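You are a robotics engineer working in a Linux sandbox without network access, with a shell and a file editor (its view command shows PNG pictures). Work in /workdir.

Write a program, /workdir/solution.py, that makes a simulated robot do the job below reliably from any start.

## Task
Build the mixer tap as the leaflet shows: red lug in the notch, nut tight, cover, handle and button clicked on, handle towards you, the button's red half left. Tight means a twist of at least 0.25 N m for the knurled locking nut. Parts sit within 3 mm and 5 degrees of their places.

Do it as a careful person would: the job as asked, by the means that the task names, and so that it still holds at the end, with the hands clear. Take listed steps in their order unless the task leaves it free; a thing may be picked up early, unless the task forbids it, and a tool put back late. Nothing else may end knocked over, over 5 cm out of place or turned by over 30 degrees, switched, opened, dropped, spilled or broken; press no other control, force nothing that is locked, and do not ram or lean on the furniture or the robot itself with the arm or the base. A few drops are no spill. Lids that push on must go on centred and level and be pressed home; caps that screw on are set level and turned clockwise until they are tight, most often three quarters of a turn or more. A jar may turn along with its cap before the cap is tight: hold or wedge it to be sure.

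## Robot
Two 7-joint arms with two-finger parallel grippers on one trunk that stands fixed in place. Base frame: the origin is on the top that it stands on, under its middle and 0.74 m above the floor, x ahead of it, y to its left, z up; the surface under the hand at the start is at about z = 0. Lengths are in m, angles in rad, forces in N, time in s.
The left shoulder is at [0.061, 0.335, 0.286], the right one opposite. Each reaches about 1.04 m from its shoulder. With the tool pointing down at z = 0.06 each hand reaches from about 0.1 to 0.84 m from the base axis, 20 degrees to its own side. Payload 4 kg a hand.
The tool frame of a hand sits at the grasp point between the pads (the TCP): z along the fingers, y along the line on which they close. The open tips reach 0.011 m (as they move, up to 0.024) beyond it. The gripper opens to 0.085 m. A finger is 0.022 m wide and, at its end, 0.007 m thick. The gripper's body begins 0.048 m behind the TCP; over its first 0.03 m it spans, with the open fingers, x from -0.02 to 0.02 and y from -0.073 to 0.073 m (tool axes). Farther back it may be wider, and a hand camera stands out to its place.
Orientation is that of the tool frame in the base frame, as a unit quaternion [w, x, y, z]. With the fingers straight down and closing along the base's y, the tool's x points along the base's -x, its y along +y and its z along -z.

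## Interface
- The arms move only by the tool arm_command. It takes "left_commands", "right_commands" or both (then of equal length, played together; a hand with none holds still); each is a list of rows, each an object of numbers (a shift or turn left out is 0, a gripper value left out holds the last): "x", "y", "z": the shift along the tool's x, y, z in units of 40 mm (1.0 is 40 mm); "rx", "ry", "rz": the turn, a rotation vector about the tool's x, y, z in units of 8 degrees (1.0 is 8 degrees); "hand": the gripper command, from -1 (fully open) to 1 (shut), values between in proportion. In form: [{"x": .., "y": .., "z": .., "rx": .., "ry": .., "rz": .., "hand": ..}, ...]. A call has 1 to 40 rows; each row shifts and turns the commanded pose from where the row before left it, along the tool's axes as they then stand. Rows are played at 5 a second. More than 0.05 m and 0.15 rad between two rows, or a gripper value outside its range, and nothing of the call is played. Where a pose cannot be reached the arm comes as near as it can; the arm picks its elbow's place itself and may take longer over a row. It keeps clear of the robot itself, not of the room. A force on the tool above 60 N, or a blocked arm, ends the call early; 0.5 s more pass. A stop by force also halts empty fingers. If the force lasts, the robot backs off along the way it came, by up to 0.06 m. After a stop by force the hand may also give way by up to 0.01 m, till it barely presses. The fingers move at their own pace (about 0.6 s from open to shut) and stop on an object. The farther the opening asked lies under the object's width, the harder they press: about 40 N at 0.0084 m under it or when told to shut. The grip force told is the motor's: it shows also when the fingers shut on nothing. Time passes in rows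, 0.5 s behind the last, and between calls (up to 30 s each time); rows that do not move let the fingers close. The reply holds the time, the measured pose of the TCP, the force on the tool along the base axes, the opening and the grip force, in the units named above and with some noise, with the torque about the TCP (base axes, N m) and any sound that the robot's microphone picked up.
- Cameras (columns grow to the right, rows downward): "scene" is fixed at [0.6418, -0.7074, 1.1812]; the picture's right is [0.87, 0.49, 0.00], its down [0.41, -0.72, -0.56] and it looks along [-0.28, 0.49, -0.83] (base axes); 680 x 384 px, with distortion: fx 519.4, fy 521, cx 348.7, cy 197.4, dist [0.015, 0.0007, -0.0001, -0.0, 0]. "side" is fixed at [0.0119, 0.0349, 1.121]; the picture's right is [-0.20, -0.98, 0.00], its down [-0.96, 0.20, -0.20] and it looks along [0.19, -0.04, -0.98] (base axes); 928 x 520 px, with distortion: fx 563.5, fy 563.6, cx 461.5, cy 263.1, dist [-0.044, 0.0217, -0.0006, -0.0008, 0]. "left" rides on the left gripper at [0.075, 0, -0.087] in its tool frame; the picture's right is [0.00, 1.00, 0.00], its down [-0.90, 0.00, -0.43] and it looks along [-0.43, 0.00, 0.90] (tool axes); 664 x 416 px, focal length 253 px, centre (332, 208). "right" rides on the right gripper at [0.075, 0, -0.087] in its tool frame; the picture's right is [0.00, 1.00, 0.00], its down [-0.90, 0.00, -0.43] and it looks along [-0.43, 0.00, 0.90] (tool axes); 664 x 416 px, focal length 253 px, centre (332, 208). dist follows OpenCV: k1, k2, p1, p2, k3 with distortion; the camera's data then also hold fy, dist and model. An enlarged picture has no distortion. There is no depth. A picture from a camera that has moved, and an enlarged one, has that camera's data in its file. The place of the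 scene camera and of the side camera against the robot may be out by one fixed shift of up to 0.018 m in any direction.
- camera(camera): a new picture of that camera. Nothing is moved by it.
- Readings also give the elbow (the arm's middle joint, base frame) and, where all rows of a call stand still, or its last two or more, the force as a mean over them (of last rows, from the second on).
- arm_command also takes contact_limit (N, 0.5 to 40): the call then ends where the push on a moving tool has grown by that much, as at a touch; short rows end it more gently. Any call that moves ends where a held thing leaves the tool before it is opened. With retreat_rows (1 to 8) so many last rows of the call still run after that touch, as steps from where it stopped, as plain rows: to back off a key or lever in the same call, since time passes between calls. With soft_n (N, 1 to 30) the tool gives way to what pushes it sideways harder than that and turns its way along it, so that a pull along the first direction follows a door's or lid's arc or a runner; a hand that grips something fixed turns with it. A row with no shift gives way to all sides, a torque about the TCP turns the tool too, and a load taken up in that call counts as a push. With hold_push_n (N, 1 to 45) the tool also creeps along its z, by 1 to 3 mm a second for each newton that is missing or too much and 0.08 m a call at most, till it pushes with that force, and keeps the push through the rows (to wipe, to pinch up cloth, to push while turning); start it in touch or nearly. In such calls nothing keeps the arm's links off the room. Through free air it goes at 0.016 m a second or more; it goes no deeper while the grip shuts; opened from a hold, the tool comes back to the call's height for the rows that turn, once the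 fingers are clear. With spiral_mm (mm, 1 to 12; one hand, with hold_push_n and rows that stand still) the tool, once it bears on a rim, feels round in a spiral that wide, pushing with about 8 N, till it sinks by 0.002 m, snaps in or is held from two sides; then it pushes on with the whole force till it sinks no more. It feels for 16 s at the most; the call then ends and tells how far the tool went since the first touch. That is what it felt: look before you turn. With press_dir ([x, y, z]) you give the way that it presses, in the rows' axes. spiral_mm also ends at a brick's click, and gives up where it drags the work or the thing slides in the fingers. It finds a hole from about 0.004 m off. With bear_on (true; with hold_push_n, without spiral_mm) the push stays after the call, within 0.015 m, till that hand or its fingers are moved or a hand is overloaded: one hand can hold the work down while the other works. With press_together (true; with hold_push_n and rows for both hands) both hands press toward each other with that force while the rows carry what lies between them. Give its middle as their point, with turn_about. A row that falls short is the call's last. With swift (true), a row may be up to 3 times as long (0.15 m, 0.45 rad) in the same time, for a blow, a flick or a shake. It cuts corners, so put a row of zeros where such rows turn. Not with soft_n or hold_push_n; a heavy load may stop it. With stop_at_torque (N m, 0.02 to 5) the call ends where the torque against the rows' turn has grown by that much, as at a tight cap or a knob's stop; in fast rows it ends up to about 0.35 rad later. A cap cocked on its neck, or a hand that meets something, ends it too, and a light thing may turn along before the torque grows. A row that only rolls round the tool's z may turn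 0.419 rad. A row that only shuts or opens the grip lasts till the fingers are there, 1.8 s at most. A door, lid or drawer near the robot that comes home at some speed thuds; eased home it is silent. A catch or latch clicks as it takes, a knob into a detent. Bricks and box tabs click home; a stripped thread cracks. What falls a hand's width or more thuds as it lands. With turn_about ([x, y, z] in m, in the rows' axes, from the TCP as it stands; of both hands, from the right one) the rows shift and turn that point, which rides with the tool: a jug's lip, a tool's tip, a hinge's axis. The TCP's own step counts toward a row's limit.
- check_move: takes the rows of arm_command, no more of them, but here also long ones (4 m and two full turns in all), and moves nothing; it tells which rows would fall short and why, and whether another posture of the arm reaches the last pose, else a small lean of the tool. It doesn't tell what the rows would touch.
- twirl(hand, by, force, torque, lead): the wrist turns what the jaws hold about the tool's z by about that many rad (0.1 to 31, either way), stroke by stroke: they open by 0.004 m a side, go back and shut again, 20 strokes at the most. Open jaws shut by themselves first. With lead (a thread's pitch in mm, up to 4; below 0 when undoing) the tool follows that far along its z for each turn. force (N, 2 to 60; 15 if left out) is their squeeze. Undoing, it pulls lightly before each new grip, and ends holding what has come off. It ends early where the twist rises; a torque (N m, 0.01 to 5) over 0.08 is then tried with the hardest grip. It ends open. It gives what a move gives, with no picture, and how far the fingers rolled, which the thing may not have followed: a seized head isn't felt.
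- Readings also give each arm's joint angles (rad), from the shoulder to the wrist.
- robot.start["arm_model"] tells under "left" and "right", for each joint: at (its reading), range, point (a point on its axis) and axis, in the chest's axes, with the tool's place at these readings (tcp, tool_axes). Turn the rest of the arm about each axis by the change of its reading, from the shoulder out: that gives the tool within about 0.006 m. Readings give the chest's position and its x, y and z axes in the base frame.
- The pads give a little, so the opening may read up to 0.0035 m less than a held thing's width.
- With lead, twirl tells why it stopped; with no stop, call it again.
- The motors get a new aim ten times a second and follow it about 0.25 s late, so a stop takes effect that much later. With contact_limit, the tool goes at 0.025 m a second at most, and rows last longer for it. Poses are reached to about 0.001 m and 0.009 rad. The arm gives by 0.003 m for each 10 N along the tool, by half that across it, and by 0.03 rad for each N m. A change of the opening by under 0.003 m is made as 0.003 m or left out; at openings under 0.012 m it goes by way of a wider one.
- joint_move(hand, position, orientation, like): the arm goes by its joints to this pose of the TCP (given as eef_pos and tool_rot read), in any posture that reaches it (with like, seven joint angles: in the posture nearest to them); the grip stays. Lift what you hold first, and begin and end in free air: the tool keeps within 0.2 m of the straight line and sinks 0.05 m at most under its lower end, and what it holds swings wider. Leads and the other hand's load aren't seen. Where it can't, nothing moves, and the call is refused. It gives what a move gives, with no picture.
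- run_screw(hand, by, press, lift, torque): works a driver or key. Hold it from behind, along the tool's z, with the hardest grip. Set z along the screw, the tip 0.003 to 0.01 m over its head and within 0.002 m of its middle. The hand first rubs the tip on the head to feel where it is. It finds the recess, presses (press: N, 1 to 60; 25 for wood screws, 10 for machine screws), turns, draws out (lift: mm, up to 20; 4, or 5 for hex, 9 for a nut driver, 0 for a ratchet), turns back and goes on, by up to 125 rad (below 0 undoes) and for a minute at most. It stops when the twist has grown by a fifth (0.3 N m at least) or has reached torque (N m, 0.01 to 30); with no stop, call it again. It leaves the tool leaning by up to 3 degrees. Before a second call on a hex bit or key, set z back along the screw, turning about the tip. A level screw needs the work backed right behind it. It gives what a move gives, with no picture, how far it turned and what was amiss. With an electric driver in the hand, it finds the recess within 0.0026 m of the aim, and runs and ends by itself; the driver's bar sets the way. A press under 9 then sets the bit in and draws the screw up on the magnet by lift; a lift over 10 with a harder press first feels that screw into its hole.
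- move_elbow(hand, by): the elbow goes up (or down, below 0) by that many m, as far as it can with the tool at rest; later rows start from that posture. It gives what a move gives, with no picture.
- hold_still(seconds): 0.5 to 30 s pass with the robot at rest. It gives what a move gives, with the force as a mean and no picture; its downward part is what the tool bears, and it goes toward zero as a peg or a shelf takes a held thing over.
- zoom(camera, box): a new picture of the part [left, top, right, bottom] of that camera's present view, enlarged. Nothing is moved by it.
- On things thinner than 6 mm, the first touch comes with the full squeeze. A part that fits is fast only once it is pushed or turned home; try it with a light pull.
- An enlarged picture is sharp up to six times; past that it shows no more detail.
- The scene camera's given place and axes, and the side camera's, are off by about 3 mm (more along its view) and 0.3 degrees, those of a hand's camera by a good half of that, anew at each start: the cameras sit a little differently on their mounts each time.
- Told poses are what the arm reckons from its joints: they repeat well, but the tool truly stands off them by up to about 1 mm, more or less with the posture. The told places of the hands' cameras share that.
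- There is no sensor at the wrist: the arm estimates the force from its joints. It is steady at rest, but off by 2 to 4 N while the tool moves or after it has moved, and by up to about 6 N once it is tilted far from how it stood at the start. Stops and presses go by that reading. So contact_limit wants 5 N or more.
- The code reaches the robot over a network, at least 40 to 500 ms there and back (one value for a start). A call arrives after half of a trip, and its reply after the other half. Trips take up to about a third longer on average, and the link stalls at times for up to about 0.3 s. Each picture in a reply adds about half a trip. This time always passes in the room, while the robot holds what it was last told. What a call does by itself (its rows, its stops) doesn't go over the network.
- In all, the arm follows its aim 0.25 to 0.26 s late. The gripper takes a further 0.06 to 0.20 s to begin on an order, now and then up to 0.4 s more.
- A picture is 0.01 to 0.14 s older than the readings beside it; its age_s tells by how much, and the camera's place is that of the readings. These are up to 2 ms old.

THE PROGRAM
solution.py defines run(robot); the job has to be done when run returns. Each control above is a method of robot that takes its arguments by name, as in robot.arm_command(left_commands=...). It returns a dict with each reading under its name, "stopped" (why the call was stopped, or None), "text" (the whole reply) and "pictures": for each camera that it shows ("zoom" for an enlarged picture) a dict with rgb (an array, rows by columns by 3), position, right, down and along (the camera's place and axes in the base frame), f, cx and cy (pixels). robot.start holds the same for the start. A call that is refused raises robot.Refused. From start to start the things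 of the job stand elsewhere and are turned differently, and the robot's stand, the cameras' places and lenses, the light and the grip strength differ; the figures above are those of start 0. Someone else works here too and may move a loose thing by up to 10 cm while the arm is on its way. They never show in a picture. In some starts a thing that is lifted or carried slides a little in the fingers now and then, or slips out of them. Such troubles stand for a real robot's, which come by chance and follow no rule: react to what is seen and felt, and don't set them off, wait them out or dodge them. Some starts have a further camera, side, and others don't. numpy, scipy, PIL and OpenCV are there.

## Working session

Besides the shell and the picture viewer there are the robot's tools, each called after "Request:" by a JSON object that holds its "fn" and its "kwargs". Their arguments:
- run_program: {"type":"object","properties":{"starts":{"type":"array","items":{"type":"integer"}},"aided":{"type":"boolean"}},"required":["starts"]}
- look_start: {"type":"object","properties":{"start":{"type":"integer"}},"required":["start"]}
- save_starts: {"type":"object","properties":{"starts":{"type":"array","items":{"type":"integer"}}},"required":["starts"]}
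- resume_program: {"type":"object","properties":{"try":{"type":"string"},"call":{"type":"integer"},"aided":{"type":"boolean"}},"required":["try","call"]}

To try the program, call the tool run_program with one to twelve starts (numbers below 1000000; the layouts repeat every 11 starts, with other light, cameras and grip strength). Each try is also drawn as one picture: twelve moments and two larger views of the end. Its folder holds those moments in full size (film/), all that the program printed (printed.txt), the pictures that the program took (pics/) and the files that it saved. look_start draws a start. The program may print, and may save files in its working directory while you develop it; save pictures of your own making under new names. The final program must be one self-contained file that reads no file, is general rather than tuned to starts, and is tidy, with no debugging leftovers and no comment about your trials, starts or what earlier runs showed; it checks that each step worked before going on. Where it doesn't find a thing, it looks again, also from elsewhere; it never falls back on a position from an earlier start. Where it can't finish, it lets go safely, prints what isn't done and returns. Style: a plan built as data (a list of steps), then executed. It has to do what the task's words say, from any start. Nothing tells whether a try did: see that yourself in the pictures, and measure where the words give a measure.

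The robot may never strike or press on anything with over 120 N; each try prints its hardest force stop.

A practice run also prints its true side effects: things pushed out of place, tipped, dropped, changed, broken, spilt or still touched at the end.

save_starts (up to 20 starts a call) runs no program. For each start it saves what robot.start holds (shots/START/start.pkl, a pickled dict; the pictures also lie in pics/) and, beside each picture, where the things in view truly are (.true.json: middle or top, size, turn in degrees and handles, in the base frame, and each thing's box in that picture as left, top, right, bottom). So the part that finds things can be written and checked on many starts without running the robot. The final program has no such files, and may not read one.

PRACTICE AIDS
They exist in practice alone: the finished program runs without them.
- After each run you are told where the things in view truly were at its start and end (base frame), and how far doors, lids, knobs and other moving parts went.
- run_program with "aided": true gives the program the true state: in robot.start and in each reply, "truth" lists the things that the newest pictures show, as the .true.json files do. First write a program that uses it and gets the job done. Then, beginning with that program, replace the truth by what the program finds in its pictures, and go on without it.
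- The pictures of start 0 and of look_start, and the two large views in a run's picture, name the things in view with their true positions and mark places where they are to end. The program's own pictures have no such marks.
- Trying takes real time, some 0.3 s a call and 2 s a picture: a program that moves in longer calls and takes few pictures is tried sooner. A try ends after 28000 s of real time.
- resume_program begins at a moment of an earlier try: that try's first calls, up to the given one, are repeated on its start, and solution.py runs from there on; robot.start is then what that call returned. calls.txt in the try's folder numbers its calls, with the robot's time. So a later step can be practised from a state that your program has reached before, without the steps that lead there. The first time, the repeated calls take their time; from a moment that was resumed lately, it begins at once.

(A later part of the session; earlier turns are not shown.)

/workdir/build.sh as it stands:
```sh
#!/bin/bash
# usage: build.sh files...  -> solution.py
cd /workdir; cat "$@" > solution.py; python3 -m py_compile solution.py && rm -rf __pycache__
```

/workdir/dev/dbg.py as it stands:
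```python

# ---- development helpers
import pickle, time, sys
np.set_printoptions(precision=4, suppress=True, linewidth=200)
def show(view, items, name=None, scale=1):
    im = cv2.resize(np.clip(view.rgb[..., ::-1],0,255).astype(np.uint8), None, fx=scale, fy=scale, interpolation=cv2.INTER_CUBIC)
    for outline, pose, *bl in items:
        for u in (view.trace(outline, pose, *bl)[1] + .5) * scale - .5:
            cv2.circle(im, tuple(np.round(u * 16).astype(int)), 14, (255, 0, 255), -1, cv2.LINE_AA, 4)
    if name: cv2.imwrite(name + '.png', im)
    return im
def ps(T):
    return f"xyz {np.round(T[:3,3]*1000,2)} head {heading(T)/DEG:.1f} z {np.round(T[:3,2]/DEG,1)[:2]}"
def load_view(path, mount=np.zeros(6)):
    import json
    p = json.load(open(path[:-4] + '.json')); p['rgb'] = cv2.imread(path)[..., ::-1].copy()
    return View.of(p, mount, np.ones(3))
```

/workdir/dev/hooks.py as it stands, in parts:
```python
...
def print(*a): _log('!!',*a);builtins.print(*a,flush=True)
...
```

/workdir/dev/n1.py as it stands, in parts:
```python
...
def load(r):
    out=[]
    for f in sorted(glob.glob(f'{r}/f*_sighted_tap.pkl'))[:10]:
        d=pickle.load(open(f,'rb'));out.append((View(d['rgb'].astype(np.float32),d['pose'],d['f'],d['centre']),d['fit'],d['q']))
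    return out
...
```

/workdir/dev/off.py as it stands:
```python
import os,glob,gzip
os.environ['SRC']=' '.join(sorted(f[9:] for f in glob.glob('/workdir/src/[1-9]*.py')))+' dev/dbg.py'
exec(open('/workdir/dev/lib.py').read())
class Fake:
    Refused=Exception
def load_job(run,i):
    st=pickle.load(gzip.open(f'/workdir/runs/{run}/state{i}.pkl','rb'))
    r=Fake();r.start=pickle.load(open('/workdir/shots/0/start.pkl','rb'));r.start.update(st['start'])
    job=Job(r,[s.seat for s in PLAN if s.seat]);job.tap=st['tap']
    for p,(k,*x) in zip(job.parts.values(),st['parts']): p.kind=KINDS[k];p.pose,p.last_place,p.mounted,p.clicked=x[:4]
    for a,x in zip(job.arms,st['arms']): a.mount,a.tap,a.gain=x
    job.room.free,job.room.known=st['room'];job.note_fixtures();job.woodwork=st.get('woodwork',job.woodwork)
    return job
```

View /workdir/my/m.png

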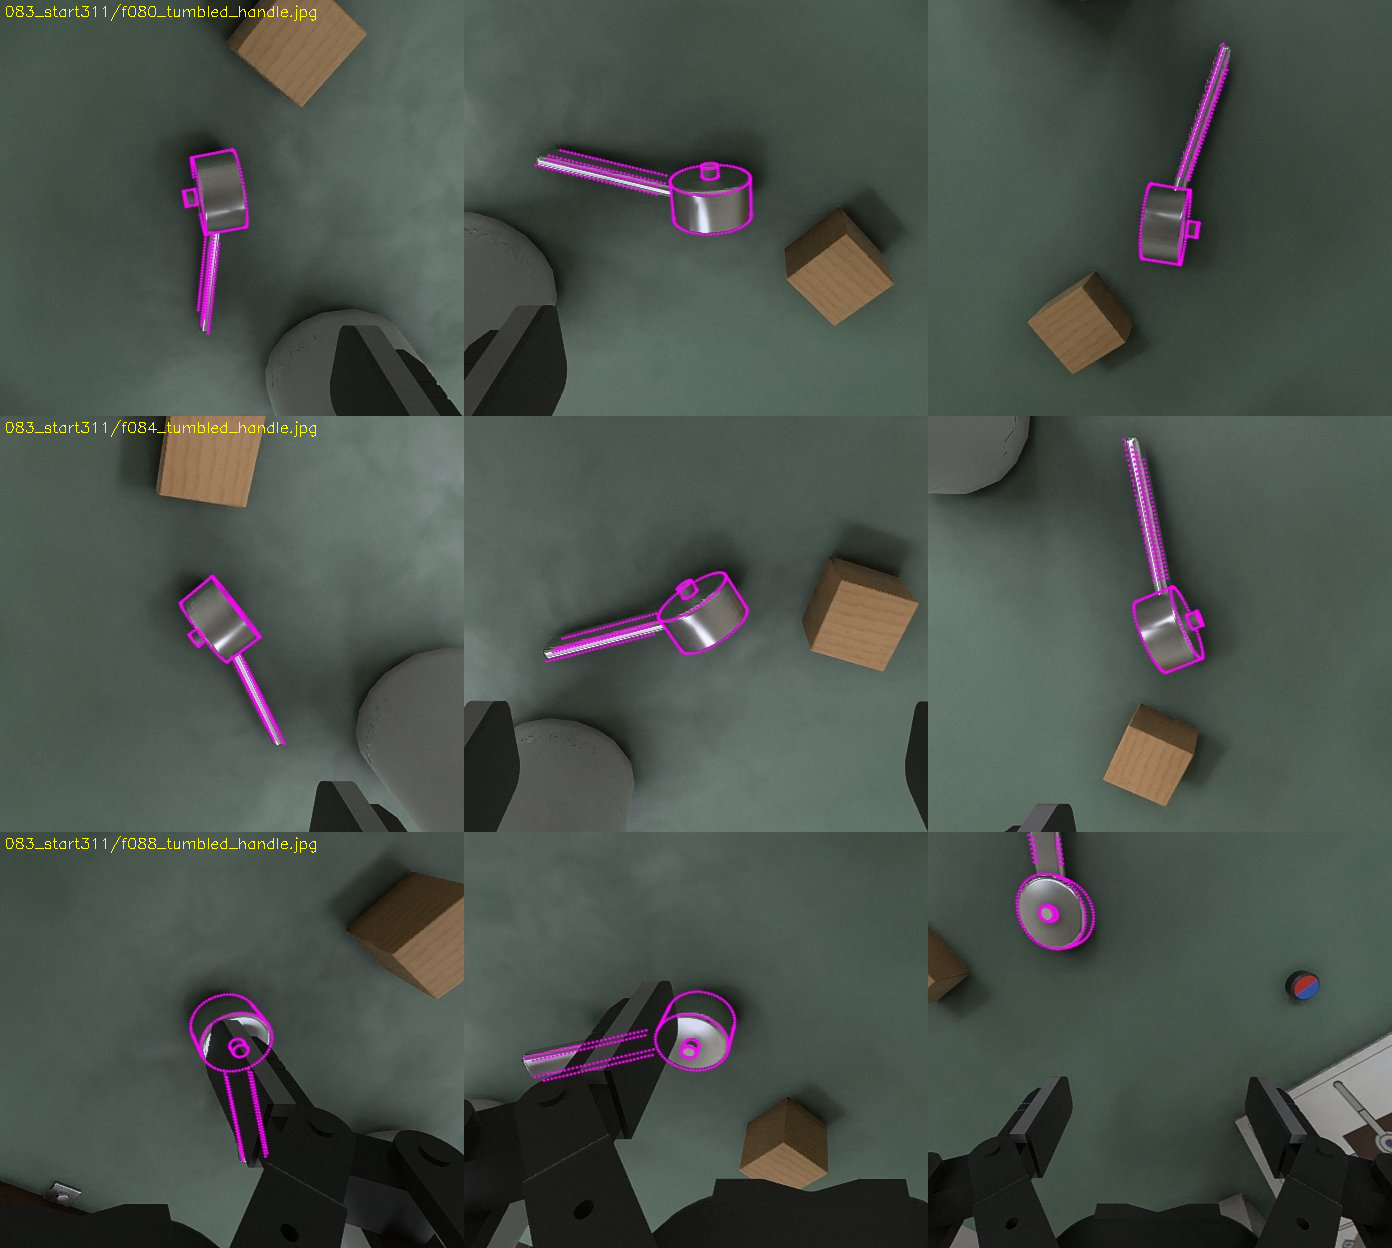

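```bash
cd /workdir && cat > dev/cube.py <<'EOF'
exec(open('/workdir/dev/off.py').read())
for f in ('f080','f084','f088','f089'):
    d=pickle.load(open(glob.glob(f'runs/083_start311/{f}*.pkl')[0],'rb'))
    for rgb,pose,ff,c in d['views']:
        r=rgb.astype(float);m=((r[...,0]>1.3*r[...,2])&(r[...,0]>120)).astype(np.uint8)
        m=cv2.morphologyEx(m,cv2.MORPH_OPEN,np.ones((7,7)))
        n,l,st,ce=cv2.connectedComponentsWithStats(m)
        if n<2: continue
        k=1+st[1:,4].argmax();px=np.argwhere(l==k)[:,::-1]
        if px[:,1].min()<2 or px[:,1].max()>412 or px[:,0].min()<2 or px[:,0].max()>660: continue
        dirs=np.column_stack([(px-c)/ff,np.ones(len(px))])@pose[:3,:3].T
        P=pose[:3,3]+dirs*((0.034-pose[2,3])/dirs[:,2:])
        (x,y),(w,h),a=cv2.minAreaRect((P[:,:2]*1000).astype(np.float32));print(f,round(x),round(y),round(w),round(h),round(a))
EOF
python3 dev/cube.py
```

```text
f080 210 -475 39 39 82
f080 203 -474 38 26 84
f084 210 -475 39 39 82
f084 210 -475 40 39 82
f088 210 -477 39 38 82
f088 212 -475 39 38 82
f088 210 -476 39 39 82
f089 211 -476 39 38 82
f089 210 -475 39 38 82
```

```bash
cd /workdir && python3 dev/lint.py; ./build.sh src/[1-9]*.py && cp solution.py my/solution_clean_084.py && md5sum solution.py && wc -l solution.py && grep -n "open(\|pickle\|import \|print(\|truth\|FUMBLE" solution.py; awk 'length>120' solution.py | wc -l
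```

```text
unused def run
2147 lines
eaa3ee725fa5cab5afb0df6379051967  solution.py
2147 solution.py
6:from contextlib import suppress
7:from dataclasses import dataclass, replace
8:from functools import cached_property
9:from itertools import islice, pairwise, product
10:from operator import attrgetter, itemgetter
12:import cv2
13:import numpy as np
14:from scipy.optimize import least_squares
15:from scipy.spatial.transform import Rotation
2133:            print(f"{step.goal}: {trouble}")
2145:            print("Not done: " + "; ".join(step.goal for step in left))
2147:    print("The tap is built.")
0
```

Request:
{"fn": "run_program", "kwargs": {"starts": [400,401,402,403,404,405,406,407,408]}}

```text
start 400: the program ran to its end; ended at 664 s after 384 calls; force stops 0; side effects: none; picture: runs/084_start400/film.png
truly, at the start (base frame, m): base gasket middle [0.201, 0.278, 0.016], turned -93.0 degrees; plinth ring middle [-0.029, 0.094, 0.007], turned -91.0 degrees; slide ring middle [0.195, 0.192, 0.016], turned -93.0 degrees; swivel spout middle [0.263, -0.058, 0.037], turned -156.0 degrees; slide ring middle [0.19, 0.106, 0.016], turned -93.0 degrees; valve cartridge middle [0.248, 0.391, 0.036], turned 154.0 degrees; knurled locking nut middle [0.403, 0.224, 0.008], turned 101.0 degrees; dome cover middle [0.354, -0.421, 0.012], turned 2.0 degrees; tap handle middle [0.21, -0.241, 0.017], turned 87.0 degrees; hot and cold button middle [0.285, -0.325, 0.006], turned -10.0 degrees; mixer tap leaflet middle [0.51, -0.047, 0.133], turned -86.0 degrees; tap carton middle [0.58, 0.42, 0.035], turned -86.0 degrees
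truly, at the end (base frame, m): base gasket middle [0.205, -0.05, 0.032], turned -16.0 degrees; plinth ring middle [0.206, -0.05, 0.041], turned -136.0 degrees; slide ring middle [0.205, -0.05, 0.049], turned -73.0 degrees; swivel spout middle [0.127, -0.05, 0.087], turned -90.0 degrees; slide ring middle [0.204, -0.049, 0.105], turned -85.0 degrees; valve cartridge middle [0.204, -0.049, 0.116], turned -91.0 degrees; knurled locking nut middle [0.205, -0.05, 0.115], turned 59.0 degrees; dome cover middle [0.205, -0.05, 0.12], turned 47.0 degrees; tap handle middle [0.171, -0.049, 0.153], turned -91.0 degrees; hot and cold button middle [0.205, -0.049, 0.164], turned -90.0 degrees; mixer tap leaflet middle [0.51, -0.047, 0.133], turned -86.0 degrees; prop block middle [0.175, -0.373, 0.017], turned -90.0 degrees; ring rest middle [0.195, 0.192, 0.007], turned -93.0 degrees
The tap is built.

start 401: the program ran to its end; ended at 772 s after 392 calls; force stops 0; side effects: none; picture: runs/084_start401/film.png
truly, at the start (base frame, m): base gasket middle [0.225, 0.331, 0.016], turned -90.0 degrees; plinth ring middle [0.122, 0.163, 0.007], turned -150.0 degrees; slide ring middle [0.225, 0.245, 0.016], turned -90.0 degrees; swivel spout middle [0.088, -0.219, 0.025], turned -104.0 degrees; slide ring middle [0.225, 0.159, 0.016], turned -90.0 degrees; valve cartridge middle [0.473, 0.393, 0.036], turned 137.0 degrees; knurled locking nut middle [0.322, 0.16, 0.008], turned -77.0 degrees; dome cover middle [0.316, -0.38, 0.012], turned -51.0 degrees; tap handle middle [0.37, -0.1, 0.017], turned -78.0 degrees; hot and cold button middle [0.351, -0.183, 0.006], turned -51.0 degrees; mixer tap leaflet middle [0.564, 0.075, 0.133], turned -86.0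 degrees; tap carton middle [0.63, 0.47, 0.035], turned -86.0 degrees; ring rest middle [0.225, 0.245, 0.007], turned -90.0 degrees
truly, at the end (base frame, m): base gasket middle [0.254, 0.0, 0.032], turned -58.0 degrees; plinth ring middle [0.255, 0.0, 0.041], turned -150.0 degrees; slide ring middle [0.255, 0.0, 0.049], turned -136.0 degrees; swivel spout middle [0.177, 0.001, 0.086], turned -90.0 degrees; slide ring middle [0.254, 0.001, 0.105], turned -144.0 degrees; valve cartridge middle [0.254, 0.001, 0.116], turned -89.0 degrees; knurled locking nut middle [0.255, 0.0, 0.115], turned -129.0 degrees; dome cover middle [0.255, 0.0, 0.12], turned -34.0 degrees; tap handle middle [0.221, 0.002, 0.153], turned -91.0 degrees; hot and cold button middle [0.255, 0.001, 0.164], turned -88.0 degrees; prop block middle [0.225, -0.323, 0.017], turned -90.0 degrees; mixer tap leaflet middle [0.564, 0.075, 0.133], turned -86.0 degrees; ring rest middle [0.225, 0.246, 0.007], turned -90.0 degrees
The tap is built.

start 402: the program ran to its end; ended at 746 s after 428 calls; force stops 0; side effects: none; picture: runs/084_start402/film.png
truly, at the start (base frame, m): base gasket middle [0.169, 0.175, 0.016], turned -112.0 degrees; plinth ring middle [0.399, -0.036, 0.007], turned 57.0 degrees; slide ring middle [0.137, 0.095, 0.016], turned -112.0 degrees; swivel spout middle [0.177, -0.188, 0.036], turned 171.0 degrees; slide ring middle [0.105, 0.015, 0.016], turned -112.0 degrees; valve cartridge middle [0.025, 0.22, 0.036], turned 59.0 degrees; knurled locking nut middle [0.364, 0.298, 0.008], turned -145.0 degrees; dome cover middle [0.434, -0.34, 0.012], turned 90.0 degrees; tap handle middle [0.317, -0.245, 0.017], turned 87.0 degrees; hot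 and cold button middle [0.366, -0.141, 0.006], turned 46.0 degrees; mixer tap leaflet middle [0.588, 0.049, 0.133], turned -87.0 degrees
truly, at the end (base frame, m): base gasket middle [0.255, -0.05, 0.032], turned 164.0 degrees; plinth ring middle [0.255, -0.05, 0.041], turned 104.0 degrees; slide ring middle [0.254, -0.049, 0.105], turned 37.0 degrees; swivel spout middle [0.177, -0.05, 0.087], turned -90.0 degrees; slide ring middle [0.254, -0.05, 0.049], turned 165.0 degrees; valve cartridge middle [0.253, -0.05, 0.116], turned -90.0 degrees; knurled locking nut middle [0.255, -0.05, 0.115], turned -179.0 degrees; dome cover middle [0.255, -0.05, 0.12], turned -148.0 degrees; tap handle middle [0.221, -0.05, 0.153], turned -89.0 degrees; hot and cold button middle [0.255, -0.05, 0.164], turned -90.0 degrees; ring rest middle [0.138, 0.095, 0.007], turned -113.0 degrees; mixer tap leaflet middle [0.588, 0.049, 0.133], turned -87.0 degrees; prop block middle [0.225, -0.373, 0.017], turned -90.0 degrees
The tap is built.

start 403: the program ran to its end; ended at 833 s after 400 calls; force stops 0; side effects: none; picture: runs/084_start403/film.png
truly, at the start (base frame, m): base gasket middle [0.404, 0.308, 0.016], turned -118.0 degrees; plinth ring middle [0.132, 0.243, 0.007], turned 76.0 degrees; slide ring middle [0.364, 0.232, 0.016], turned -118.0 degrees; swivel spout middle [-0.072, 0.119, 0.025], turned -33.0 degrees; slide ring middle [0.324, 0.156, 0.016], turned -118.0 degrees; valve cartridge middle [0.446, 0.14, 0.036], turned 169.0 degrees; knurled locking nut middle [0.329, 0.354, 0.008], turned -90.0 degrees; dome cover middle [0.071, -0.191, 0.012], turned -142.0 degrees; tap handle middle [0.238, -0.029, 0.017], turned 165.0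 degrees; hot and cold button middle [0.098, -0.09, 0.006], turned 118.0 degrees; mixer tap leaflet middle [0.424, -0.089, 0.133], turned -136.0 degrees; ring rest middle [0.364, 0.232, 0.007], turned -118.0 degrees
truly, at the end (base frame, m): base gasket middle [0.181, 0.103, 0.032], turned 149.0 degrees; plinth ring middle [0.181, 0.103, 0.041], turned 46.0 degrees; slide ring middle [0.181, 0.103, 0.049], turned -137.0 degrees; swivel spout middle [0.125, 0.157, 0.086], turned -135.0 degrees; slide ring middle [0.18, 0.102, 0.105], turned -105.0 degrees; valve cartridge middle [0.179, 0.103, 0.116], turned -134.0 degrees; knurled locking nut middle [0.18, 0.102, 0.115], turned -154.0 degrees; dome cover middle [0.18, 0.102, 0.12], turned -21.0 degrees; tap handle middle [0.156, 0.127, 0.153], turned -136.0 degrees; hot and cold button middle [0.18, 0.102, 0.164], turned -135.0 degrees; ring rest middle [0.365, 0.235, 0.007], turned -117.0 degrees; mixer tap leaflet middle [0.424, -0.089, 0.133], turned -136.0 degrees; hose carton middle [0.12, -0.502, 0.025], turned -140.0 degrees; prop block middle [-0.069, -0.105, 0.017], turned -135.0 degrees
The tap is built.

start 404: the program ran to its end; ended at 719 s after 386 calls; force stops 0; side effects: none; picture: runs/084_start404/film.png
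truly, at the start (base frame, m): base gasket middle [0.214, 0.234, 0.016], turned -91.0 degrees; plinth ring middle [0.412, 0.079, 0.007], turned 0.0 degrees; slide ring middle [0.213, 0.148, 0.016], turned -91.0 degrees; swivel spout middle [0.082, -0.157, 0.025], turned -178.0 degrees; slide ring middle [0.212, 0.062, 0.016], turned -91.0 degrees; valve cartridge middle [0.294, 0.062, 0.036], turned 72.0 degrees; knurled locking nut middle [0.147, -0.017, 0.008], turned 103.0 degrees; dome cover middle [0.278, -0.322, 0.012], turned -118.0 degrees; tap handle middle [0.344, -0.195, 0.017], turned -155.0 degrees; hot and cold button middle [0.417, -0.357, 0.006], turned -107.0 degrees; mixer tap leaflet middle [0.588, -0.048, 0.133], turned -82.0 degrees; ring rest middle [0.213, 0.148, 0.007], turned -91.0 degrees; tap carton middle [0.63, 0.37, 0.035], turned -86.0 degrees
truly, at the end (base frame, m): base gasket middle [0.255, -0.099, 0.032], turned -45.0 degrees; plinth ring middle [0.255, -0.1, 0.041], turned -59.0 degrees; slide ring middle [0.254, -0.1, 0.105], turned -165.0 degrees; swivel spout middle [0.177, -0.1, 0.086], turned -90.0 degrees; slide ring middle [0.255, -0.1, 0.049], turned -75.0 degrees; valve cartridge middle [0.253, -0.1, 0.116], turned -90.0 degrees; knurled locking nut middle [0.255, -0.1, 0.115], turned 115.0 degrees; dome cover middle [0.255, -0.1, 0.12], turned -72.0 degrees; tap handle middle [0.22, -0.1, 0.153], turned -90.0 degrees; hot and cold button middle [0.255, -0.1, 0.164], turned -90.0 degrees; ring rest middle [0.217, 0.149, 0.007], turned -90.0 degrees; mixer tap leaflet middle [0.588, -0.048, 0.133], turned -82.0 degrees; prop block middle [0.225, -0.423, 0.017], turned -90.0 degrees
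The tap is built.

start 405: the program ran to its end; ended at 872 s after 394 calls; force stops 0; side effects: none; picture: runs/084_start405/film.png
truly, at the start (base frame, m): base gasket middle [0.17, 0.272, 0.016], turned -77.0 degrees; plinth ring middle [0.114, -0.091, 0.007], turned -124.0 degrees; slide ring middle [0.189, 0.188, 0.016], turned -77.0 degrees; swivel spout middle [0.222, -0.285, 0.025], turned 15.0 degrees; slide ring middle [0.208, 0.104, 0.016], turned -77.0 degrees; valve cartridge middle [0.107, 0.022, 0.036], turned -150.0 degrees; knurled locking nut middle [0.317, 0.183, 0.008], turned 71.0 degrees; dome cover middle [0.411, -0.333, 0.012], turned -119.0 degrees; tap handle middle [0.312, -0.291, 0.017], turned 2.0 degrees; hot and cold button middle [0.367, -0.241, 0.006], turned -15.0 degrees; mixer tap leaflet middle [0.503, -0.03, 0.133], turned -87.0 degrees; tap carton middle [0.63, 0.37, 0.035], turned -86.0 degrees; ring rest middle [0.189, 0.188, 0.007], turned -77.0 degrees
truly, at the end (base frame, m): base gasket middle [0.256, -0.1, 0.032], turned -46.0 degrees; plinth ring middle [0.256, -0.1, 0.041], turned -134.0 degrees; slide ring middle [0.255, -0.1, 0.105], turned -119.0 degrees; swivel spout middle [0.177, -0.1, 0.086], turned -90.0 degrees; slide ring middle [0.256, -0.1, 0.049], turned -105.0 degrees; valve cartridge middle [0.254, -0.1, 0.116], turned -90.0 degrees; knurled locking nut middle [0.255, -0.1, 0.115], turned 27.0 degrees; dome cover middle [0.255, -0.1, 0.12], turned -29.0 degrees; tap handle middle [0.221, -0.099, 0.153], turned -90.0 degrees; hot and cold button middle [0.255, -0.1, 0.164], turned -90.0 degrees; mixer tap leaflet middle [0.503, -0.03, 0.133], turned -87.0 degrees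; ring rest middle [0.193, 0.189, 0.007], turned -75.0 degrees; prop block middle [0.225, -0.423, 0.017], turned -90.0 degrees
The tap is built.

start 406: the program ran to its end; ended at 708 s after 401 calls; force stops 0; side effects: none; picture: runs/084_start406/film.png
truly, at the start (base frame, m): base gasket middle [0.255, 0.562, 0.016], turned -59.0 degrees; plinth ring middle [0.407, 0.288, 0.007], turned 74.0 degrees; slide ring middle [0.3, 0.489, 0.016], turned -59.0 degrees; swivel spout middle [0.195, 0.16, 0.036], turned 25.0 degrees; slide ring middle [0.345, 0.416, 0.016], turned -59.0 degrees; valve cartridge middle [0.074, 0.448, 0.036], turned -72.0 degrees; knurled locking nut middle [0.051, 0.224, 0.008], turned 114.0 degrees; dome cover middle [0.289, 0.01, 0.012], turned 171.0 degrees; tap handle middle [0.391, 0.168, 0.017], turned 129.0 degrees; hot and cold button middle [0.419, 0.073, 0.006], turned -150.0 degrees; ring rest middle [0.3, 0.489, 0.007], turned -59.0 degrees; prop block middle [0.225, -0.123, 0.017], turned -90.0 degrees; mixer tap leaflet middle [0.566, 0.233, 0.133], turned -91.0 degrees; tap carton middle [0.63, 0.67, 0.035], turned -86.0 degrees
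truly, at the end (base frame, m): base gasket middle [0.255, 0.2, 0.032], turned 137.0 degrees; plinth ring middle [0.255, 0.2, 0.041], turned 88.0 degrees; slide ring middle [0.254, 0.2, 0.105], turned 123.0 degrees; swivel spout middle [0.177, 0.2, 0.086], turned -90.0 degrees; slide ring middle [0.255, 0.2, 0.049], turned -48.0 degrees; valve cartridge middle [0.254, 0.2, 0.116], turned -90.0 degrees; knurled locking nut middle [0.255, 0.2, 0.115], turned 108.0 degrees; dome cover middle [0.255, 0.2, 0.12], turned 142.0 degrees; tap handle middle [0.221, 0.2, 0.153], turned -92.0 degrees; hot and cold button middle [0.255, 0.2, 0.164], turned -90.0 degrees; mixer tap leaflet middle [0.566, 0.233, 0.133], turned -91.0 degrees; ring rest middle [0.3, 0.49, 0.007], turned -59.0 degrees; prop block middle [0.225, -0.123, 0.017], turned -90.0 degrees
The tap is built.

start 407: the program ran to its end; ended at 734 s after 425 calls; force stops 0; side effects: none; picture: runs/084_start407/film.png
truly, at the start (base frame, m): base gasket middle [0.299, 0.277, 0.016], turned -103.0 degrees; plinth ring middle [0.454, 0.182, 0.007], turned -124.0 degrees; slide ring middle [0.281, 0.193, 0.016], turned -103.0 degrees; swivel spout middle [0.135, -0.094, 0.025], turned 175.0 degrees; slide ring middle [0.262, 0.109, 0.016], turned -103.0 degrees; valve cartridge middle [0.385, -0.094, 0.036], turned 128.0 degrees; knurled locking nut middle [0.179, 0.221, 0.008], turned -7.0 degrees; dome cover middle [0.334, -0.371, 0.012], turned 140.0 degrees; tap handle middle [0.205, -0.274, 0.017], turned 72.0 degrees; hot and cold button middle [0.342, -0.294, 0.006], turned -140.0 degrees; mixer tap leaflet middle [0.596, -0.151, 0.133], turned -97.0 degrees; ring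 rest middle [0.281, 0.193, 0.007], turned -103.0 degrees; tap carton middle [0.63, 0.37, 0.035], turned -86.0 degrees
truly, at the end (base frame, m): base gasket middle [0.256, -0.1, 0.032], turned -62.0 degrees; plinth ring middle [0.255, -0.1, 0.041], turned -156.0 degrees; slide ring middle [0.256, -0.1, 0.049], turned -162.0 degrees; swivel spout middle [0.177, -0.1, 0.086], turned -90.0 degrees; slide ring middle [0.255, -0.101, 0.105], turned -97.0 degrees; valve cartridge middle [0.254, -0.1, 0.116], turned -90.0 degrees; knurled locking nut middle [0.255, -0.1, 0.115], turned -88.0 degrees; dome cover middle [0.255, -0.1, 0.12], turned 161.0 degrees; tap handle middle [0.221, -0.1, 0.153], turned -90.0 degrees; hot and cold button middle [0.255, -0.1, 0.164], turned -90.0 degrees; prop block middle [0.225, -0.423, 0.017], turned -90.0 degrees; mixer tap leaflet middle [0.596, -0.151, 0.133], turned -97.0 degrees; ring rest middle [0.284, 0.194, 0.007], turned -101.0 degrees
cartridge in, its red lug in the notch: the part slipped out of the fingers
The tap is built.

start 408: the program ran to its end; ended at 702 s after 390 calls; force stops 0; side effects: none; picture: runs/084_start408/film.png
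truly, at the start (base frame, m): base gasket middle [0.168, 0.331, 0.016], turned -85.0 degrees; plinth ring middle [0.076, 0.202, 0.007], turned -134.0 degrees; slide ring middle [0.175, 0.245, 0.016], turned -85.0 degrees; swivel spout middle [0.372, -0.063, 0.025], turned -178.0 degrees; slide ring middle [0.183, 0.16, 0.016], turned -85.0 degrees; valve cartridge middle [0.252, 0.268, 0.036], turned -156.0 degrees; knurled locking nut middle [0.305, 0.116, 0.008], turned -144.0 degrees; dome cover middle [0.296, -0.397, 0.012], turned -138.0 degrees; tap handle middle [0.18, -0.289, 0.017], turned 110.0 degrees; hot and cold button middle [0.416, -0.338, 0.006], turned -84.0 degrees; mixer tap leaflet middle [0.543, -0.056, 0.133], turned -98.0 degrees; tap carton middle [0.58, 0.42, 0.035], turned -86.0 degrees; ring rest middle [0.175, 0.245, 0.007], turned -85.0 degrees
truly, at the end (base frame, m): base gasket middle [0.205, -0.05, 0.032], turned -31.0 degrees; plinth ring middle [0.205, -0.05, 0.041], turned 107.0 degrees; slide ring middle [0.205, -0.05, 0.049], turned 14.0 degrees; swivel spout middle [0.127, -0.052, 0.086], turned -89.0 degrees; slide ring middle [0.205, -0.05, 0.105], turned -61.0 degrees; valve cartridge middle [0.204, -0.05, 0.116], turned -90.0 degrees; knurled locking nut middle [0.205, -0.05, 0.115], turned -137.0 degrees; dome cover middle [0.205, -0.05, 0.12], turned -62.0 degrees; tap handle middle [0.171, -0.05, 0.153], turned -90.0 degrees; hot and cold button middle [0.205, -0.05, 0.164], turned -90.0 degrees; mixer tap leaflet middle [0.543, -0.056, 0.133], turned -98.0 degrees; ring rest middle [0.175, 0.246, 0.007], turned -85.0 degrees; prop block middle [0.175, -0.373, 0.017], turned -90.0 degrees
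The tap is built.
```

View /workdir/runs/084_start407/film.png

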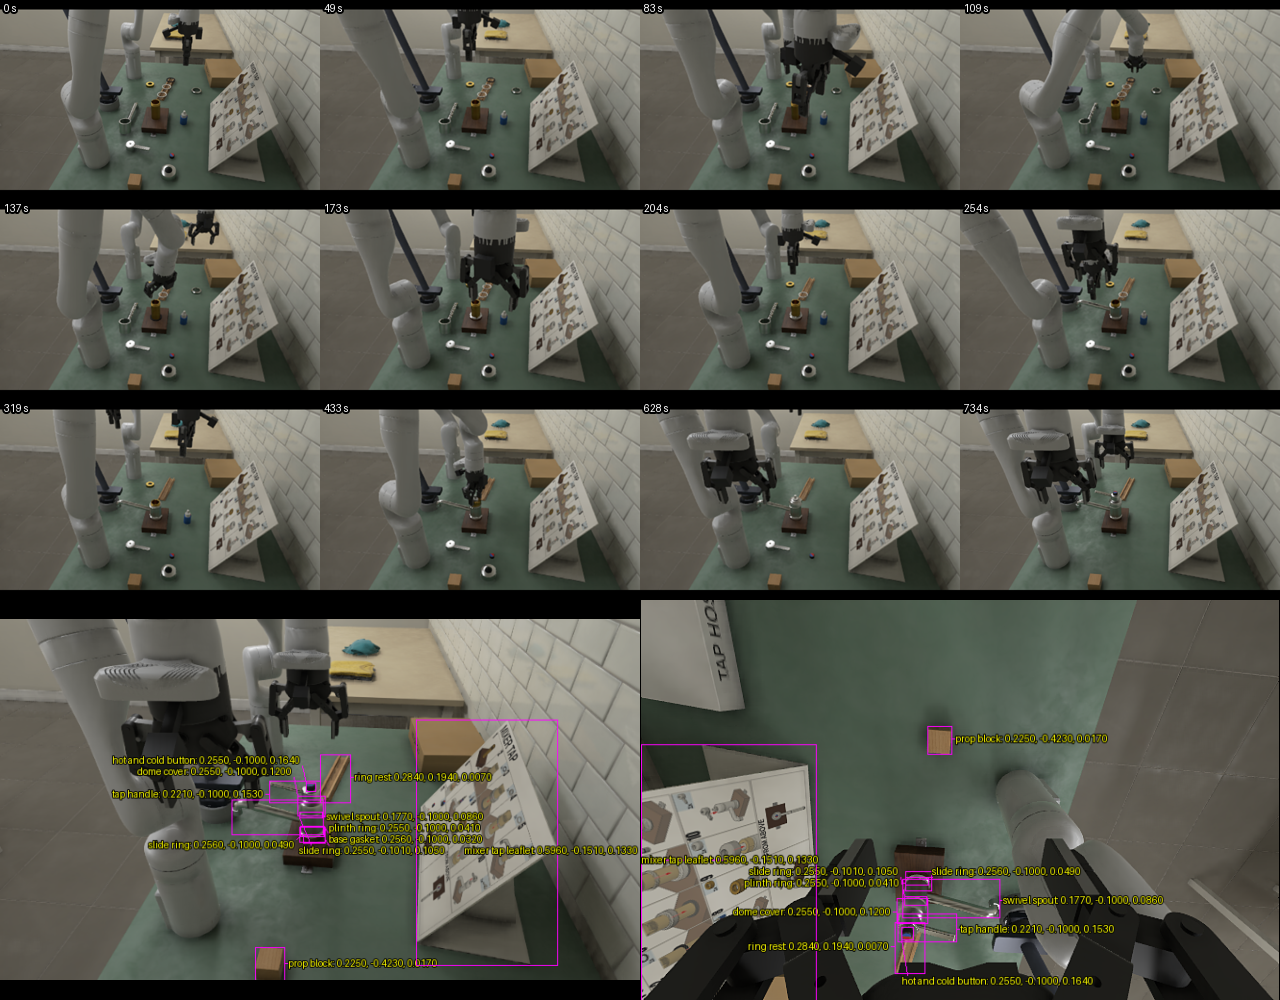

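Request:
{"fn": "run_program", "kwargs": {"starts": [409,410,411,412,413,414,415,416,417]}}

```text
start 409: the program ran to its end; ended at 755 s after 407 calls; force stops 0; side effects: none; picture: runs/085_start409/film.png
truly, at the start (base frame, m): base gasket middle [0.238, 0.341, 0.016], turned -94.0 degrees; plinth ring middle [0.321, 0.293, 0.007], turned -143.0 degrees; slide ring middle [0.231, 0.255, 0.016], turned -94.0 degrees; swivel spout middle [0.105, -0.189, 0.025], turned -103.0 degrees; slide ring middle [0.225, 0.17, 0.016], turned -94.0 degrees; valve cartridge middle [0.136, -0.012, 0.036], turned -70.0 degrees; knurled locking nut middle [0.013, 0.151, 0.008], turned -5.0 degrees; dome cover middle [0.329, -0.289, 0.012], turned 167.0 degrees; tap handle middle [0.337, -0.177, 0.017], turned 97.0 degrees; hot and cold button middle [0.4, -0.307, 0.006], turned 163.0 degrees; mixer tap leaflet middle [0.518, 0.094, 0.133], turned -85.0 degrees; tap carton middle [0.63, 0.47, 0.035], turned -86.0 degrees; ring rest middle [0.231, 0.255, 0.007], turned -94.0 degrees
truly, at the end (base frame, m): base gasket middle [0.255, 0.001, 0.032], turned -64.0 degrees; plinth ring middle [0.255, 0.001, 0.041], turned 160.0 degrees; slide ring middle [0.256, 0.0, 0.05], turned -147.0 degrees; swivel spout middle [0.177, -0.002, 0.086], turned -88.0 degrees; slide ring middle [0.255, 0.001, 0.105], turned -90.0 degrees; valve cartridge middle [0.254, 0.0, 0.116], turned -90.0 degrees; knurled locking nut middle [0.255, 0.0, 0.115], turned -42.0 degrees; dome cover middle [0.255, 0.0, 0.12], turned -148.0 degrees; tap handle middle [0.221, 0.0, 0.153], turned -89.0 degrees; hot and cold button middle [0.255, 0.0, 0.164], turned -90.0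 degrees; mixer tap leaflet middle [0.518, 0.094, 0.133], turned -85.0 degrees; ring rest middle [0.231, 0.255, 0.007], turned -94.0 degrees; prop block middle [0.225, -0.323, 0.017], turned -90.0 degrees
The tap is built.

start 410: the program ran to its end; ended at 726 s after 374 calls; force stops 0; side effects: none; picture: runs/085_start410/film.png
truly, at the start (base frame, m): base gasket middle [0.139, 0.23, 0.016], turned -74.0 degrees; plinth ring middle [0.397, 0.176, 0.007], turned -11.0 degrees; slide ring middle [0.163, 0.148, 0.016], turned -74.0 degrees; swivel spout middle [0.17, -0.101, 0.036], turned 37.0 degrees; slide ring middle [0.187, 0.065, 0.016], turned -74.0 degrees; valve cartridge middle [0.366, -0.124, 0.036], turned 90.0 degrees; knurled locking nut middle [0.433, 0.277, 0.008], turned 148.0 degrees; dome cover middle [0.415, -0.37, 0.012], turned -163.0 degrees; tap handle middle [0.293, -0.286, 0.017], turned -90.0 degrees; hot and cold button middle [0.393, -0.281, 0.006], turned 3.0 degrees; mixer tap leaflet middle [0.572, -0.181, 0.133], turned -91.0 degrees; tap carton middle [0.63, 0.37, 0.035], turned -86.0 degrees
truly, at the end (base frame, m): base gasket middle [0.255, -0.1, 0.032], turned -47.0 degrees; plinth ring middle [0.256, -0.1, 0.041], turned -7.0 degrees; slide ring middle [0.254, -0.1, 0.105], turned -88.0 degrees; swivel spout middle [0.177, -0.102, 0.086], turned -89.0 degrees; slide ring middle [0.255, -0.1, 0.05], turned -133.0 degrees; valve cartridge middle [0.254, -0.1, 0.116], turned -90.0 degrees; knurled locking nut middle [0.255, -0.1, 0.115], turned 70.0 degrees; dome cover middle [0.255, -0.1, 0.12], turned -57.0 degrees; tap handle middle [0.221, -0.1, 0.153], turned -91.0 degrees; hot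 and cold button middle [0.255, -0.1, 0.164], turned -90.0 degrees; mixer tap leaflet middle [0.572, -0.181, 0.133], turned -91.0 degrees; ring rest middle [0.162, 0.149, 0.007], turned -74.0 degrees; prop block middle [0.225, -0.423, 0.017], turned -90.0 degrees
The tap is built.

start 411: the program ran to its end; ended at 673 s after 396 calls; force stops 0; side effects: none; picture: runs/085_start411/film.png
truly, at the start (base frame, m): base gasket middle [0.201, 0.278, 0.016], turned -93.0 degrees; plinth ring middle [-0.029, 0.094, 0.007], turned -91.0 degrees; slide ring middle [0.195, 0.192, 0.016], turned -93.0 degrees; swivel spout middle [0.263, -0.058, 0.037], turned -156.0 degrees; slide ring middle [0.19, 0.106, 0.016], turned -93.0 degrees; valve cartridge middle [0.248, 0.391, 0.036], turned 154.0 degrees; knurled locking nut middle [0.403, 0.224, 0.008], turned 101.0 degrees; dome cover middle [0.354, -0.421, 0.012], turned 2.0 degrees; tap handle middle [0.21, -0.241, 0.017], turned 87.0 degrees; hot and cold button middle [0.285, -0.325, 0.006], turned -10.0 degrees; mixer tap leaflet middle [0.51, -0.047, 0.133], turned -86.0 degrees; tap carton middle [0.58, 0.42, 0.035], turned -86.0 degrees; ring rest middle [0.195, 0.192, 0.007], turned -93.0 degrees
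truly, at the end (base frame, m): base gasket middle [0.206, -0.05, 0.032], turned -14.0 degrees; plinth ring middle [0.205, -0.05, 0.041], turned -134.0 degrees; slide ring middle [0.205, -0.049, 0.105], turned -85.0 degrees; swivel spout middle [0.127, -0.049, 0.086], turned -90.0 degrees; slide ring middle [0.204, -0.05, 0.049], turned -135.0 degrees; valve cartridge middle [0.204, -0.05, 0.116], turned -89.0 degrees; knurled locking nut middle [0.205, -0.05, 0.115], turned 81.0 degrees; dome cover middle [0.205, -0.05, 0.12], turned 46.0 degrees; tap handle middle [0.171, -0.049, 0.153], turned -91.0 degrees; hot and cold button middle [0.206, -0.05, 0.164], turned -91.0 degrees; mixer tap leaflet middle [0.51, -0.047, 0.133], turned -86.0 degrees; prop block middle [0.175, -0.373, 0.017], turned -90.0 degrees; ring rest middle [0.195, 0.191, 0.007], turned -93.0 degrees
The tap is built.

start 412: the program ran to its end; ended at 656 s after 377 calls; force stops 0; side effects: none; picture: runs/085_start412/film.png
truly, at the start (base frame, m): base gasket middle [0.225, 0.331, 0.016], turned -90.0 degrees; plinth ring middle [0.122, 0.163, 0.007], turned -150.0 degrees; slide ring middle [0.225, 0.245, 0.016], turned -90.0 degrees; swivel spout middle [0.088, -0.219, 0.025], turned -104.0 degrees; slide ring middle [0.225, 0.159, 0.016], turned -90.0 degrees; valve cartridge middle [0.473, 0.393, 0.036], turned 137.0 degrees; knurled locking nut middle [0.322, 0.16, 0.008], turned -77.0 degrees; dome cover middle [0.316, -0.38, 0.012], turned -51.0 degrees; tap handle middle [0.37, -0.1, 0.017], turned -78.0 degrees; hot and cold button middle [0.351, -0.183, 0.006], turned -51.0 degrees; mixer tap leaflet middle [0.564, 0.075, 0.133], turned -86.0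 degrees; tap carton middle [0.63, 0.47, 0.035], turned -86.0 degrees; ring rest middle [0.225, 0.245, 0.007], turned -90.0 degrees
truly, at the end (base frame, m): base gasket middle [0.256, 0.0, 0.032], turned -64.0 degrees; plinth ring middle [0.255, 0.0, 0.041], turned -150.0 degrees; slide ring middle [0.255, 0.0, 0.05], turned -134.0 degrees; swivel spout middle [0.177, 0.001, 0.086], turned -91.0 degrees; slide ring middle [0.254, 0.001, 0.105], turned -142.0 degrees; valve cartridge middle [0.253, 0.0, 0.116], turned -91.0 degrees; knurled locking nut middle [0.255, 0.0, 0.115], turned -130.0 degrees; dome cover middle [0.255, 0.0, 0.12], turned 129.0 degrees; tap handle middle [0.221, 0.0, 0.153], turned -90.0 degrees; hot and cold button middle [0.255, -0.001, 0.164], turned -90.0 degrees; mixer tap leaflet middle [0.564, 0.075, 0.133], turned -86.0 degrees; ring rest middle [0.224, 0.245, 0.007], turned -89.0 degrees; prop block middle [0.225, -0.323, 0.017], turned -90.0 degrees
The tap is built.

start 413: the program ran to its end; ended at 693 s after 379 calls; force stops 0; side effects: none; picture: runs/085_start413/film.png
truly, at the start (base frame, m): base gasket middle [0.169, 0.175, 0.016], turned -112.0 degrees; plinth ring middle [0.399, -0.036, 0.007], turned 57.0 degrees; slide ring middle [0.137, 0.095, 0.016], turned -112.0 degrees; swivel spout middle [0.177, -0.188, 0.036], turned 171.0 degrees; slide ring middle [0.105, 0.015, 0.016], turned -112.0 degrees; valve cartridge middle [0.025, 0.22, 0.036], turned 59.0 degrees; knurled locking nut middle [0.364, 0.297, 0.008], turned -145.0 degrees; dome cover middle [0.434, -0.34, 0.012], turned 90.0 degrees; tap handle middle [0.317, -0.245, 0.017], turned 87.0 degrees; hot and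 cold button middle [0.366, -0.141, 0.006], turned 46.0 degrees; tap carton middle [0.63, 0.42, 0.035], turned -86.0 degrees; mixer tap leaflet middle [0.588, 0.048, 0.133], turned -87.0 degrees; ring rest middle [0.137, 0.095, 0.007], turned -112.0 degrees
truly, at the end (base frame, m): base gasket middle [0.255, -0.05, 0.032], turned 172.0 degrees; plinth ring middle [0.254, -0.05, 0.041], turned 41.0 degrees; slide ring middle [0.256, -0.05, 0.049], turned -105.0 degrees; swivel spout middle [0.177, -0.05, 0.086], turned -90.0 degrees; slide ring middle [0.254, -0.05, 0.105], turned 172.0 degrees; valve cartridge middle [0.254, -0.05, 0.116], turned -90.0 degrees; knurled locking nut middle [0.255, -0.05, 0.115], turned -165.0 degrees; dome cover middle [0.255, -0.05, 0.12], turned 106.0 degrees; tap handle middle [0.221, -0.051, 0.153], turned -89.0 degrees; hot and cold button middle [0.256, -0.05, 0.164], turned -90.0 degrees; ring rest middle [0.137, 0.091, 0.007], turned -114.0 degrees; mixer tap leaflet middle [0.588, 0.048, 0.133], turned -87.0 degrees; prop block middle [0.225, -0.373, 0.017], turned -90.0 degrees
The tap is built.

start 414: the program ran to its end; ended at 965 s after 482 calls; force stops 0; side effects: none; picture: runs/085_start414/film.png
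truly, at the start (base frame, m): base gasket middle [0.404, 0.308, 0.016], turned -118.0 degrees; plinth ring middle [0.132, 0.243, 0.007], turned 76.0 degrees; slide ring middle [0.364, 0.232, 0.016], turned -118.0 degrees; swivel spout middle [-0.072, 0.119, 0.025], turned -33.0 degrees; slide ring middle [0.324, 0.156, 0.016], turned -118.0 degrees; valve cartridge middle [0.446, 0.14, 0.036], turned 169.0 degrees; knurled locking nut middle [0.329, 0.354, 0.008], turned -90.0 degrees; dome cover middle [0.071, -0.191, 0.012], turned -142.0 degrees; tap handle middle [0.238, -0.029, 0.017], turned 165.0 degrees; hot and cold button middle [0.098, -0.09, 0.006], turned 118.0 degrees; mixer tap leaflet middle [0.424, -0.089, 0.133], turned -136.0 degrees; ring rest middle [0.364, 0.232, 0.007], turned -118.0 degrees
truly, at the end (base frame, m): base gasket middle [0.181, 0.103, 0.032], turned 152.0 degrees; plinth ring middle [0.18, 0.102, 0.041], turned 47.0 degrees; slide ring middle [0.18, 0.103, 0.105], turned -119.0 degrees; swivel spout middle [0.126, 0.159, 0.086], turned -136.0 degrees; slide ring middle [0.18, 0.102, 0.05], turned -118.0 degrees; valve cartridge middle [0.18, 0.104, 0.116], turned -135.0 degrees; knurled locking nut middle [0.18, 0.102, 0.115], turned -174.0 degrees; dome cover middle [0.18, 0.102, 0.12], turned 158.0 degrees; tap handle middle [0.156, 0.127, 0.153], turned -135.0 degrees; hot and cold button middle [0.181, 0.102, 0.164], turned -135.0 degrees; ring rest middle [0.366, 0.232, 0.007], turned -119.0 degrees; mixer tap leaflet middle [0.424, -0.089, 0.133], turned -136.0 degrees; hose carton middle [0.12, -0.502, 0.025], turned -140.0 degrees; prop block middle [-0.069, -0.105, 0.017], turned -135.0 degrees
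plinth ring on the gasket: the part slipped out of the fingers
cartridge in, its red lug in the notch: the part slipped out of the fingers
The tap is built.

start 415: the program ran to its end; ended at 799 s after 427 calls; force stops 0; side effects: none; picture: runs/085_start415/film.png
truly, at the start (base frame, m): base gasket middle [0.214, 0.234, 0.016], turned -91.0 degrees; plinth ring middle [0.412, 0.079, 0.007], turned 0.0 degrees; slide ring middle [0.213, 0.148, 0.016], turned -91.0 degrees; swivel spout middle [0.083, -0.157, 0.025], turned -178.0 degrees; slide ring middle [0.212, 0.062, 0.016], turned -91.0 degrees; valve cartridge middle [0.294, 0.062, 0.036], turned 72.0 degrees; knurled locking nut middle [0.147, -0.017, 0.008], turned 103.0 degrees; dome cover middle [0.278, -0.321, 0.012], turned -118.0 degrees; tap handle middle [0.345, -0.195, 0.017], turned -155.0 degrees; hot and cold button middle [0.417, -0.357, 0.006], turned -107.0 degrees; mixer tap leaflet middle [0.588, -0.047, 0.133], turned -82.0 degrees; ring rest middle [0.213, 0.148, 0.007], turned -91.0 degrees; tap carton middle [0.63, 0.37, 0.035], turned -86.0 degrees; prop block middle [0.225, -0.423, 0.017], turned -90.0 degrees
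truly, at the end (base frame, m): base gasket middle [0.254, -0.1, 0.032], turned -50.0 degrees; plinth ring middle [0.255, -0.1, 0.041], turned -54.0 degrees; slide ring middle [0.255, -0.1, 0.105], turned -140.0 degrees; swivel spout middle [0.177, -0.1, 0.086], turned -90.0 degrees; slide ring middle [0.255, -0.101, 0.049], turned -119.0 degrees; valve cartridge middle [0.254, -0.099, 0.116], turned -91.0 degrees; knurled locking nut middle [0.255, -0.1, 0.115], turned 114.0 degrees; dome cover middle [0.255, -0.1, 0.12], turned -147.0 degrees; tap handle middle [0.221, -0.099, 0.153], turned -91.0 degrees; hot and cold button middle [0.256, -0.099, 0.164], turned -90.0 degrees; ring rest middle [0.212, 0.146, 0.007], turned -90.0 degrees; mixer tap leaflet middle [0.588, -0.047, 0.133], turned -82.0 degrees; prop block middle [0.225, -0.423, 0.017], turned -90.0 degrees
The tap is built.

start 416: the program ran to its end; ended at 841 s after 390 calls; force stops 0; side effects: none; picture: runs/085_start416/film.png
truly, at the start (base frame, m): base gasket middle [0.17, 0.272, 0.016], turned -77.0 degrees; plinth ring middle [0.114, -0.091, 0.007], turned -124.0 degrees; slide ring middle [0.189, 0.188, 0.016], turned -77.0 degrees; swivel spout middle [0.222, -0.285, 0.025], turned 15.0 degrees; slide ring middle [0.208, 0.104, 0.016], turned -77.0 degrees; valve cartridge middle [0.107, 0.022, 0.036], turned -150.0 degrees; knurled locking nut middle [0.317, 0.183, 0.008], turned 71.0 degrees; dome cover middle [0.411, -0.333, 0.012], turned -119.0 degrees; tap handle middle [0.312, -0.291, 0.017], turned 2.0 degrees; hot and cold button middle [0.367, -0.241, 0.006], turned -15.0 degrees; tap carton middle [0.63, 0.37, 0.035], turned -86.0 degrees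; mixer tap leaflet middle [0.503, -0.03, 0.133], turned -87.0 degrees
truly, at the end (base frame, m): base gasket middle [0.256, -0.1, 0.032], turned -53.0 degrees; plinth ring middle [0.255, -0.1, 0.041], turned -136.0 degrees; slide ring middle [0.255, -0.099, 0.105], turned -74.0 degrees; swivel spout middle [0.177, -0.1, 0.086], turned -90.0 degrees; slide ring middle [0.256, -0.1, 0.049], turned -59.0 degrees; valve cartridge middle [0.254, -0.1, 0.116], turned -90.0 degrees; knurled locking nut middle [0.255, -0.1, 0.115], turned 2.0 degrees; dome cover middle [0.255, -0.1, 0.12], turned -74.0 degrees; tap handle middle [0.221, -0.101, 0.153], turned -89.0 degrees; hot and cold button middle [0.255, -0.1, 0.164], turned -91.0 degrees; mixer tap leaflet middle [0.503, -0.03, 0.133], turned -87.0 degrees; ring rest middle [0.189, 0.187, 0.007], turned -77.0 degrees; prop block middle [0.225, -0.423, 0.017], turned -90.0 degrees
The tap is built.

start 417: the program ran to its end; ended at 1009 s after 500 calls; force stops 0; side effects: none; picture: runs/085_start417/film.png
truly, at the start (base frame, m): base gasket middle [0.255, 0.562, 0.016], turned -59.0 degrees; plinth ring middle [0.407, 0.288, 0.007], turned 74.0 degrees; slide ring middle [0.3, 0.489, 0.016], turned -59.0 degrees; swivel spout middle [0.195, 0.16, 0.036], turned 25.0 degrees; slide ring middle [0.345, 0.416, 0.016], turned -59.0 degrees; valve cartridge middle [0.074, 0.448, 0.036], turned -72.0 degrees; knurled locking nut middle [0.051, 0.224, 0.008], turned 114.0 degrees; dome cover middle [0.289, 0.01, 0.012], turned 171.0 degrees; tap handle middle [0.391, 0.168, 0.017], turned 129.0 degrees; hot and cold button middle [0.419, 0.073, 0.006], turned -150.0 degrees;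 ring rest middle [0.3, 0.489, 0.007], turned -59.0 degrees; mixer tap leaflet middle [0.566, 0.233, 0.133], turned -91.0 degrees; prop block middle [0.225, -0.123, 0.017], turned -90.0 degrees
truly, at the end (base frame, m): base gasket middle [0.255, 0.2, 0.032], turned 139.0 degrees; plinth ring middle [0.255, 0.2, 0.041], turned 86.0 degrees; slide ring middle [0.255, 0.201, 0.105], turned 128.0 degrees; swivel spout middle [0.177, 0.201, 0.086], turned -91.0 degrees; slide ring middle [0.255, 0.2, 0.049], turned -44.0 degrees; valve cartridge middle [0.253, 0.2, 0.116], turned -90.0 degrees; knurled locking nut middle [0.255, 0.2, 0.115], turned 64.0 degrees; dome cover middle [0.255, 0.2, 0.12], turned 141.0 degrees; tap handle middle [0.22, 0.2, 0.153], turned -90.0 degrees; hot and cold button middle [0.255, 0.2, 0.164], turned -90.0 degrees; mixer tap leaflet middle [0.566, 0.233, 0.133], turned -91.0 degrees; ring rest middle [0.301, 0.489, 0.007], turned -59.0 degrees; prop block middle [0.225, -0.123, 0.017], turned -90.0 degrees
cartridge in, its red lug in the notch: the part slipped out of the fingers
nut tight: the part slipped out of the fingers
The tap is built.
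```

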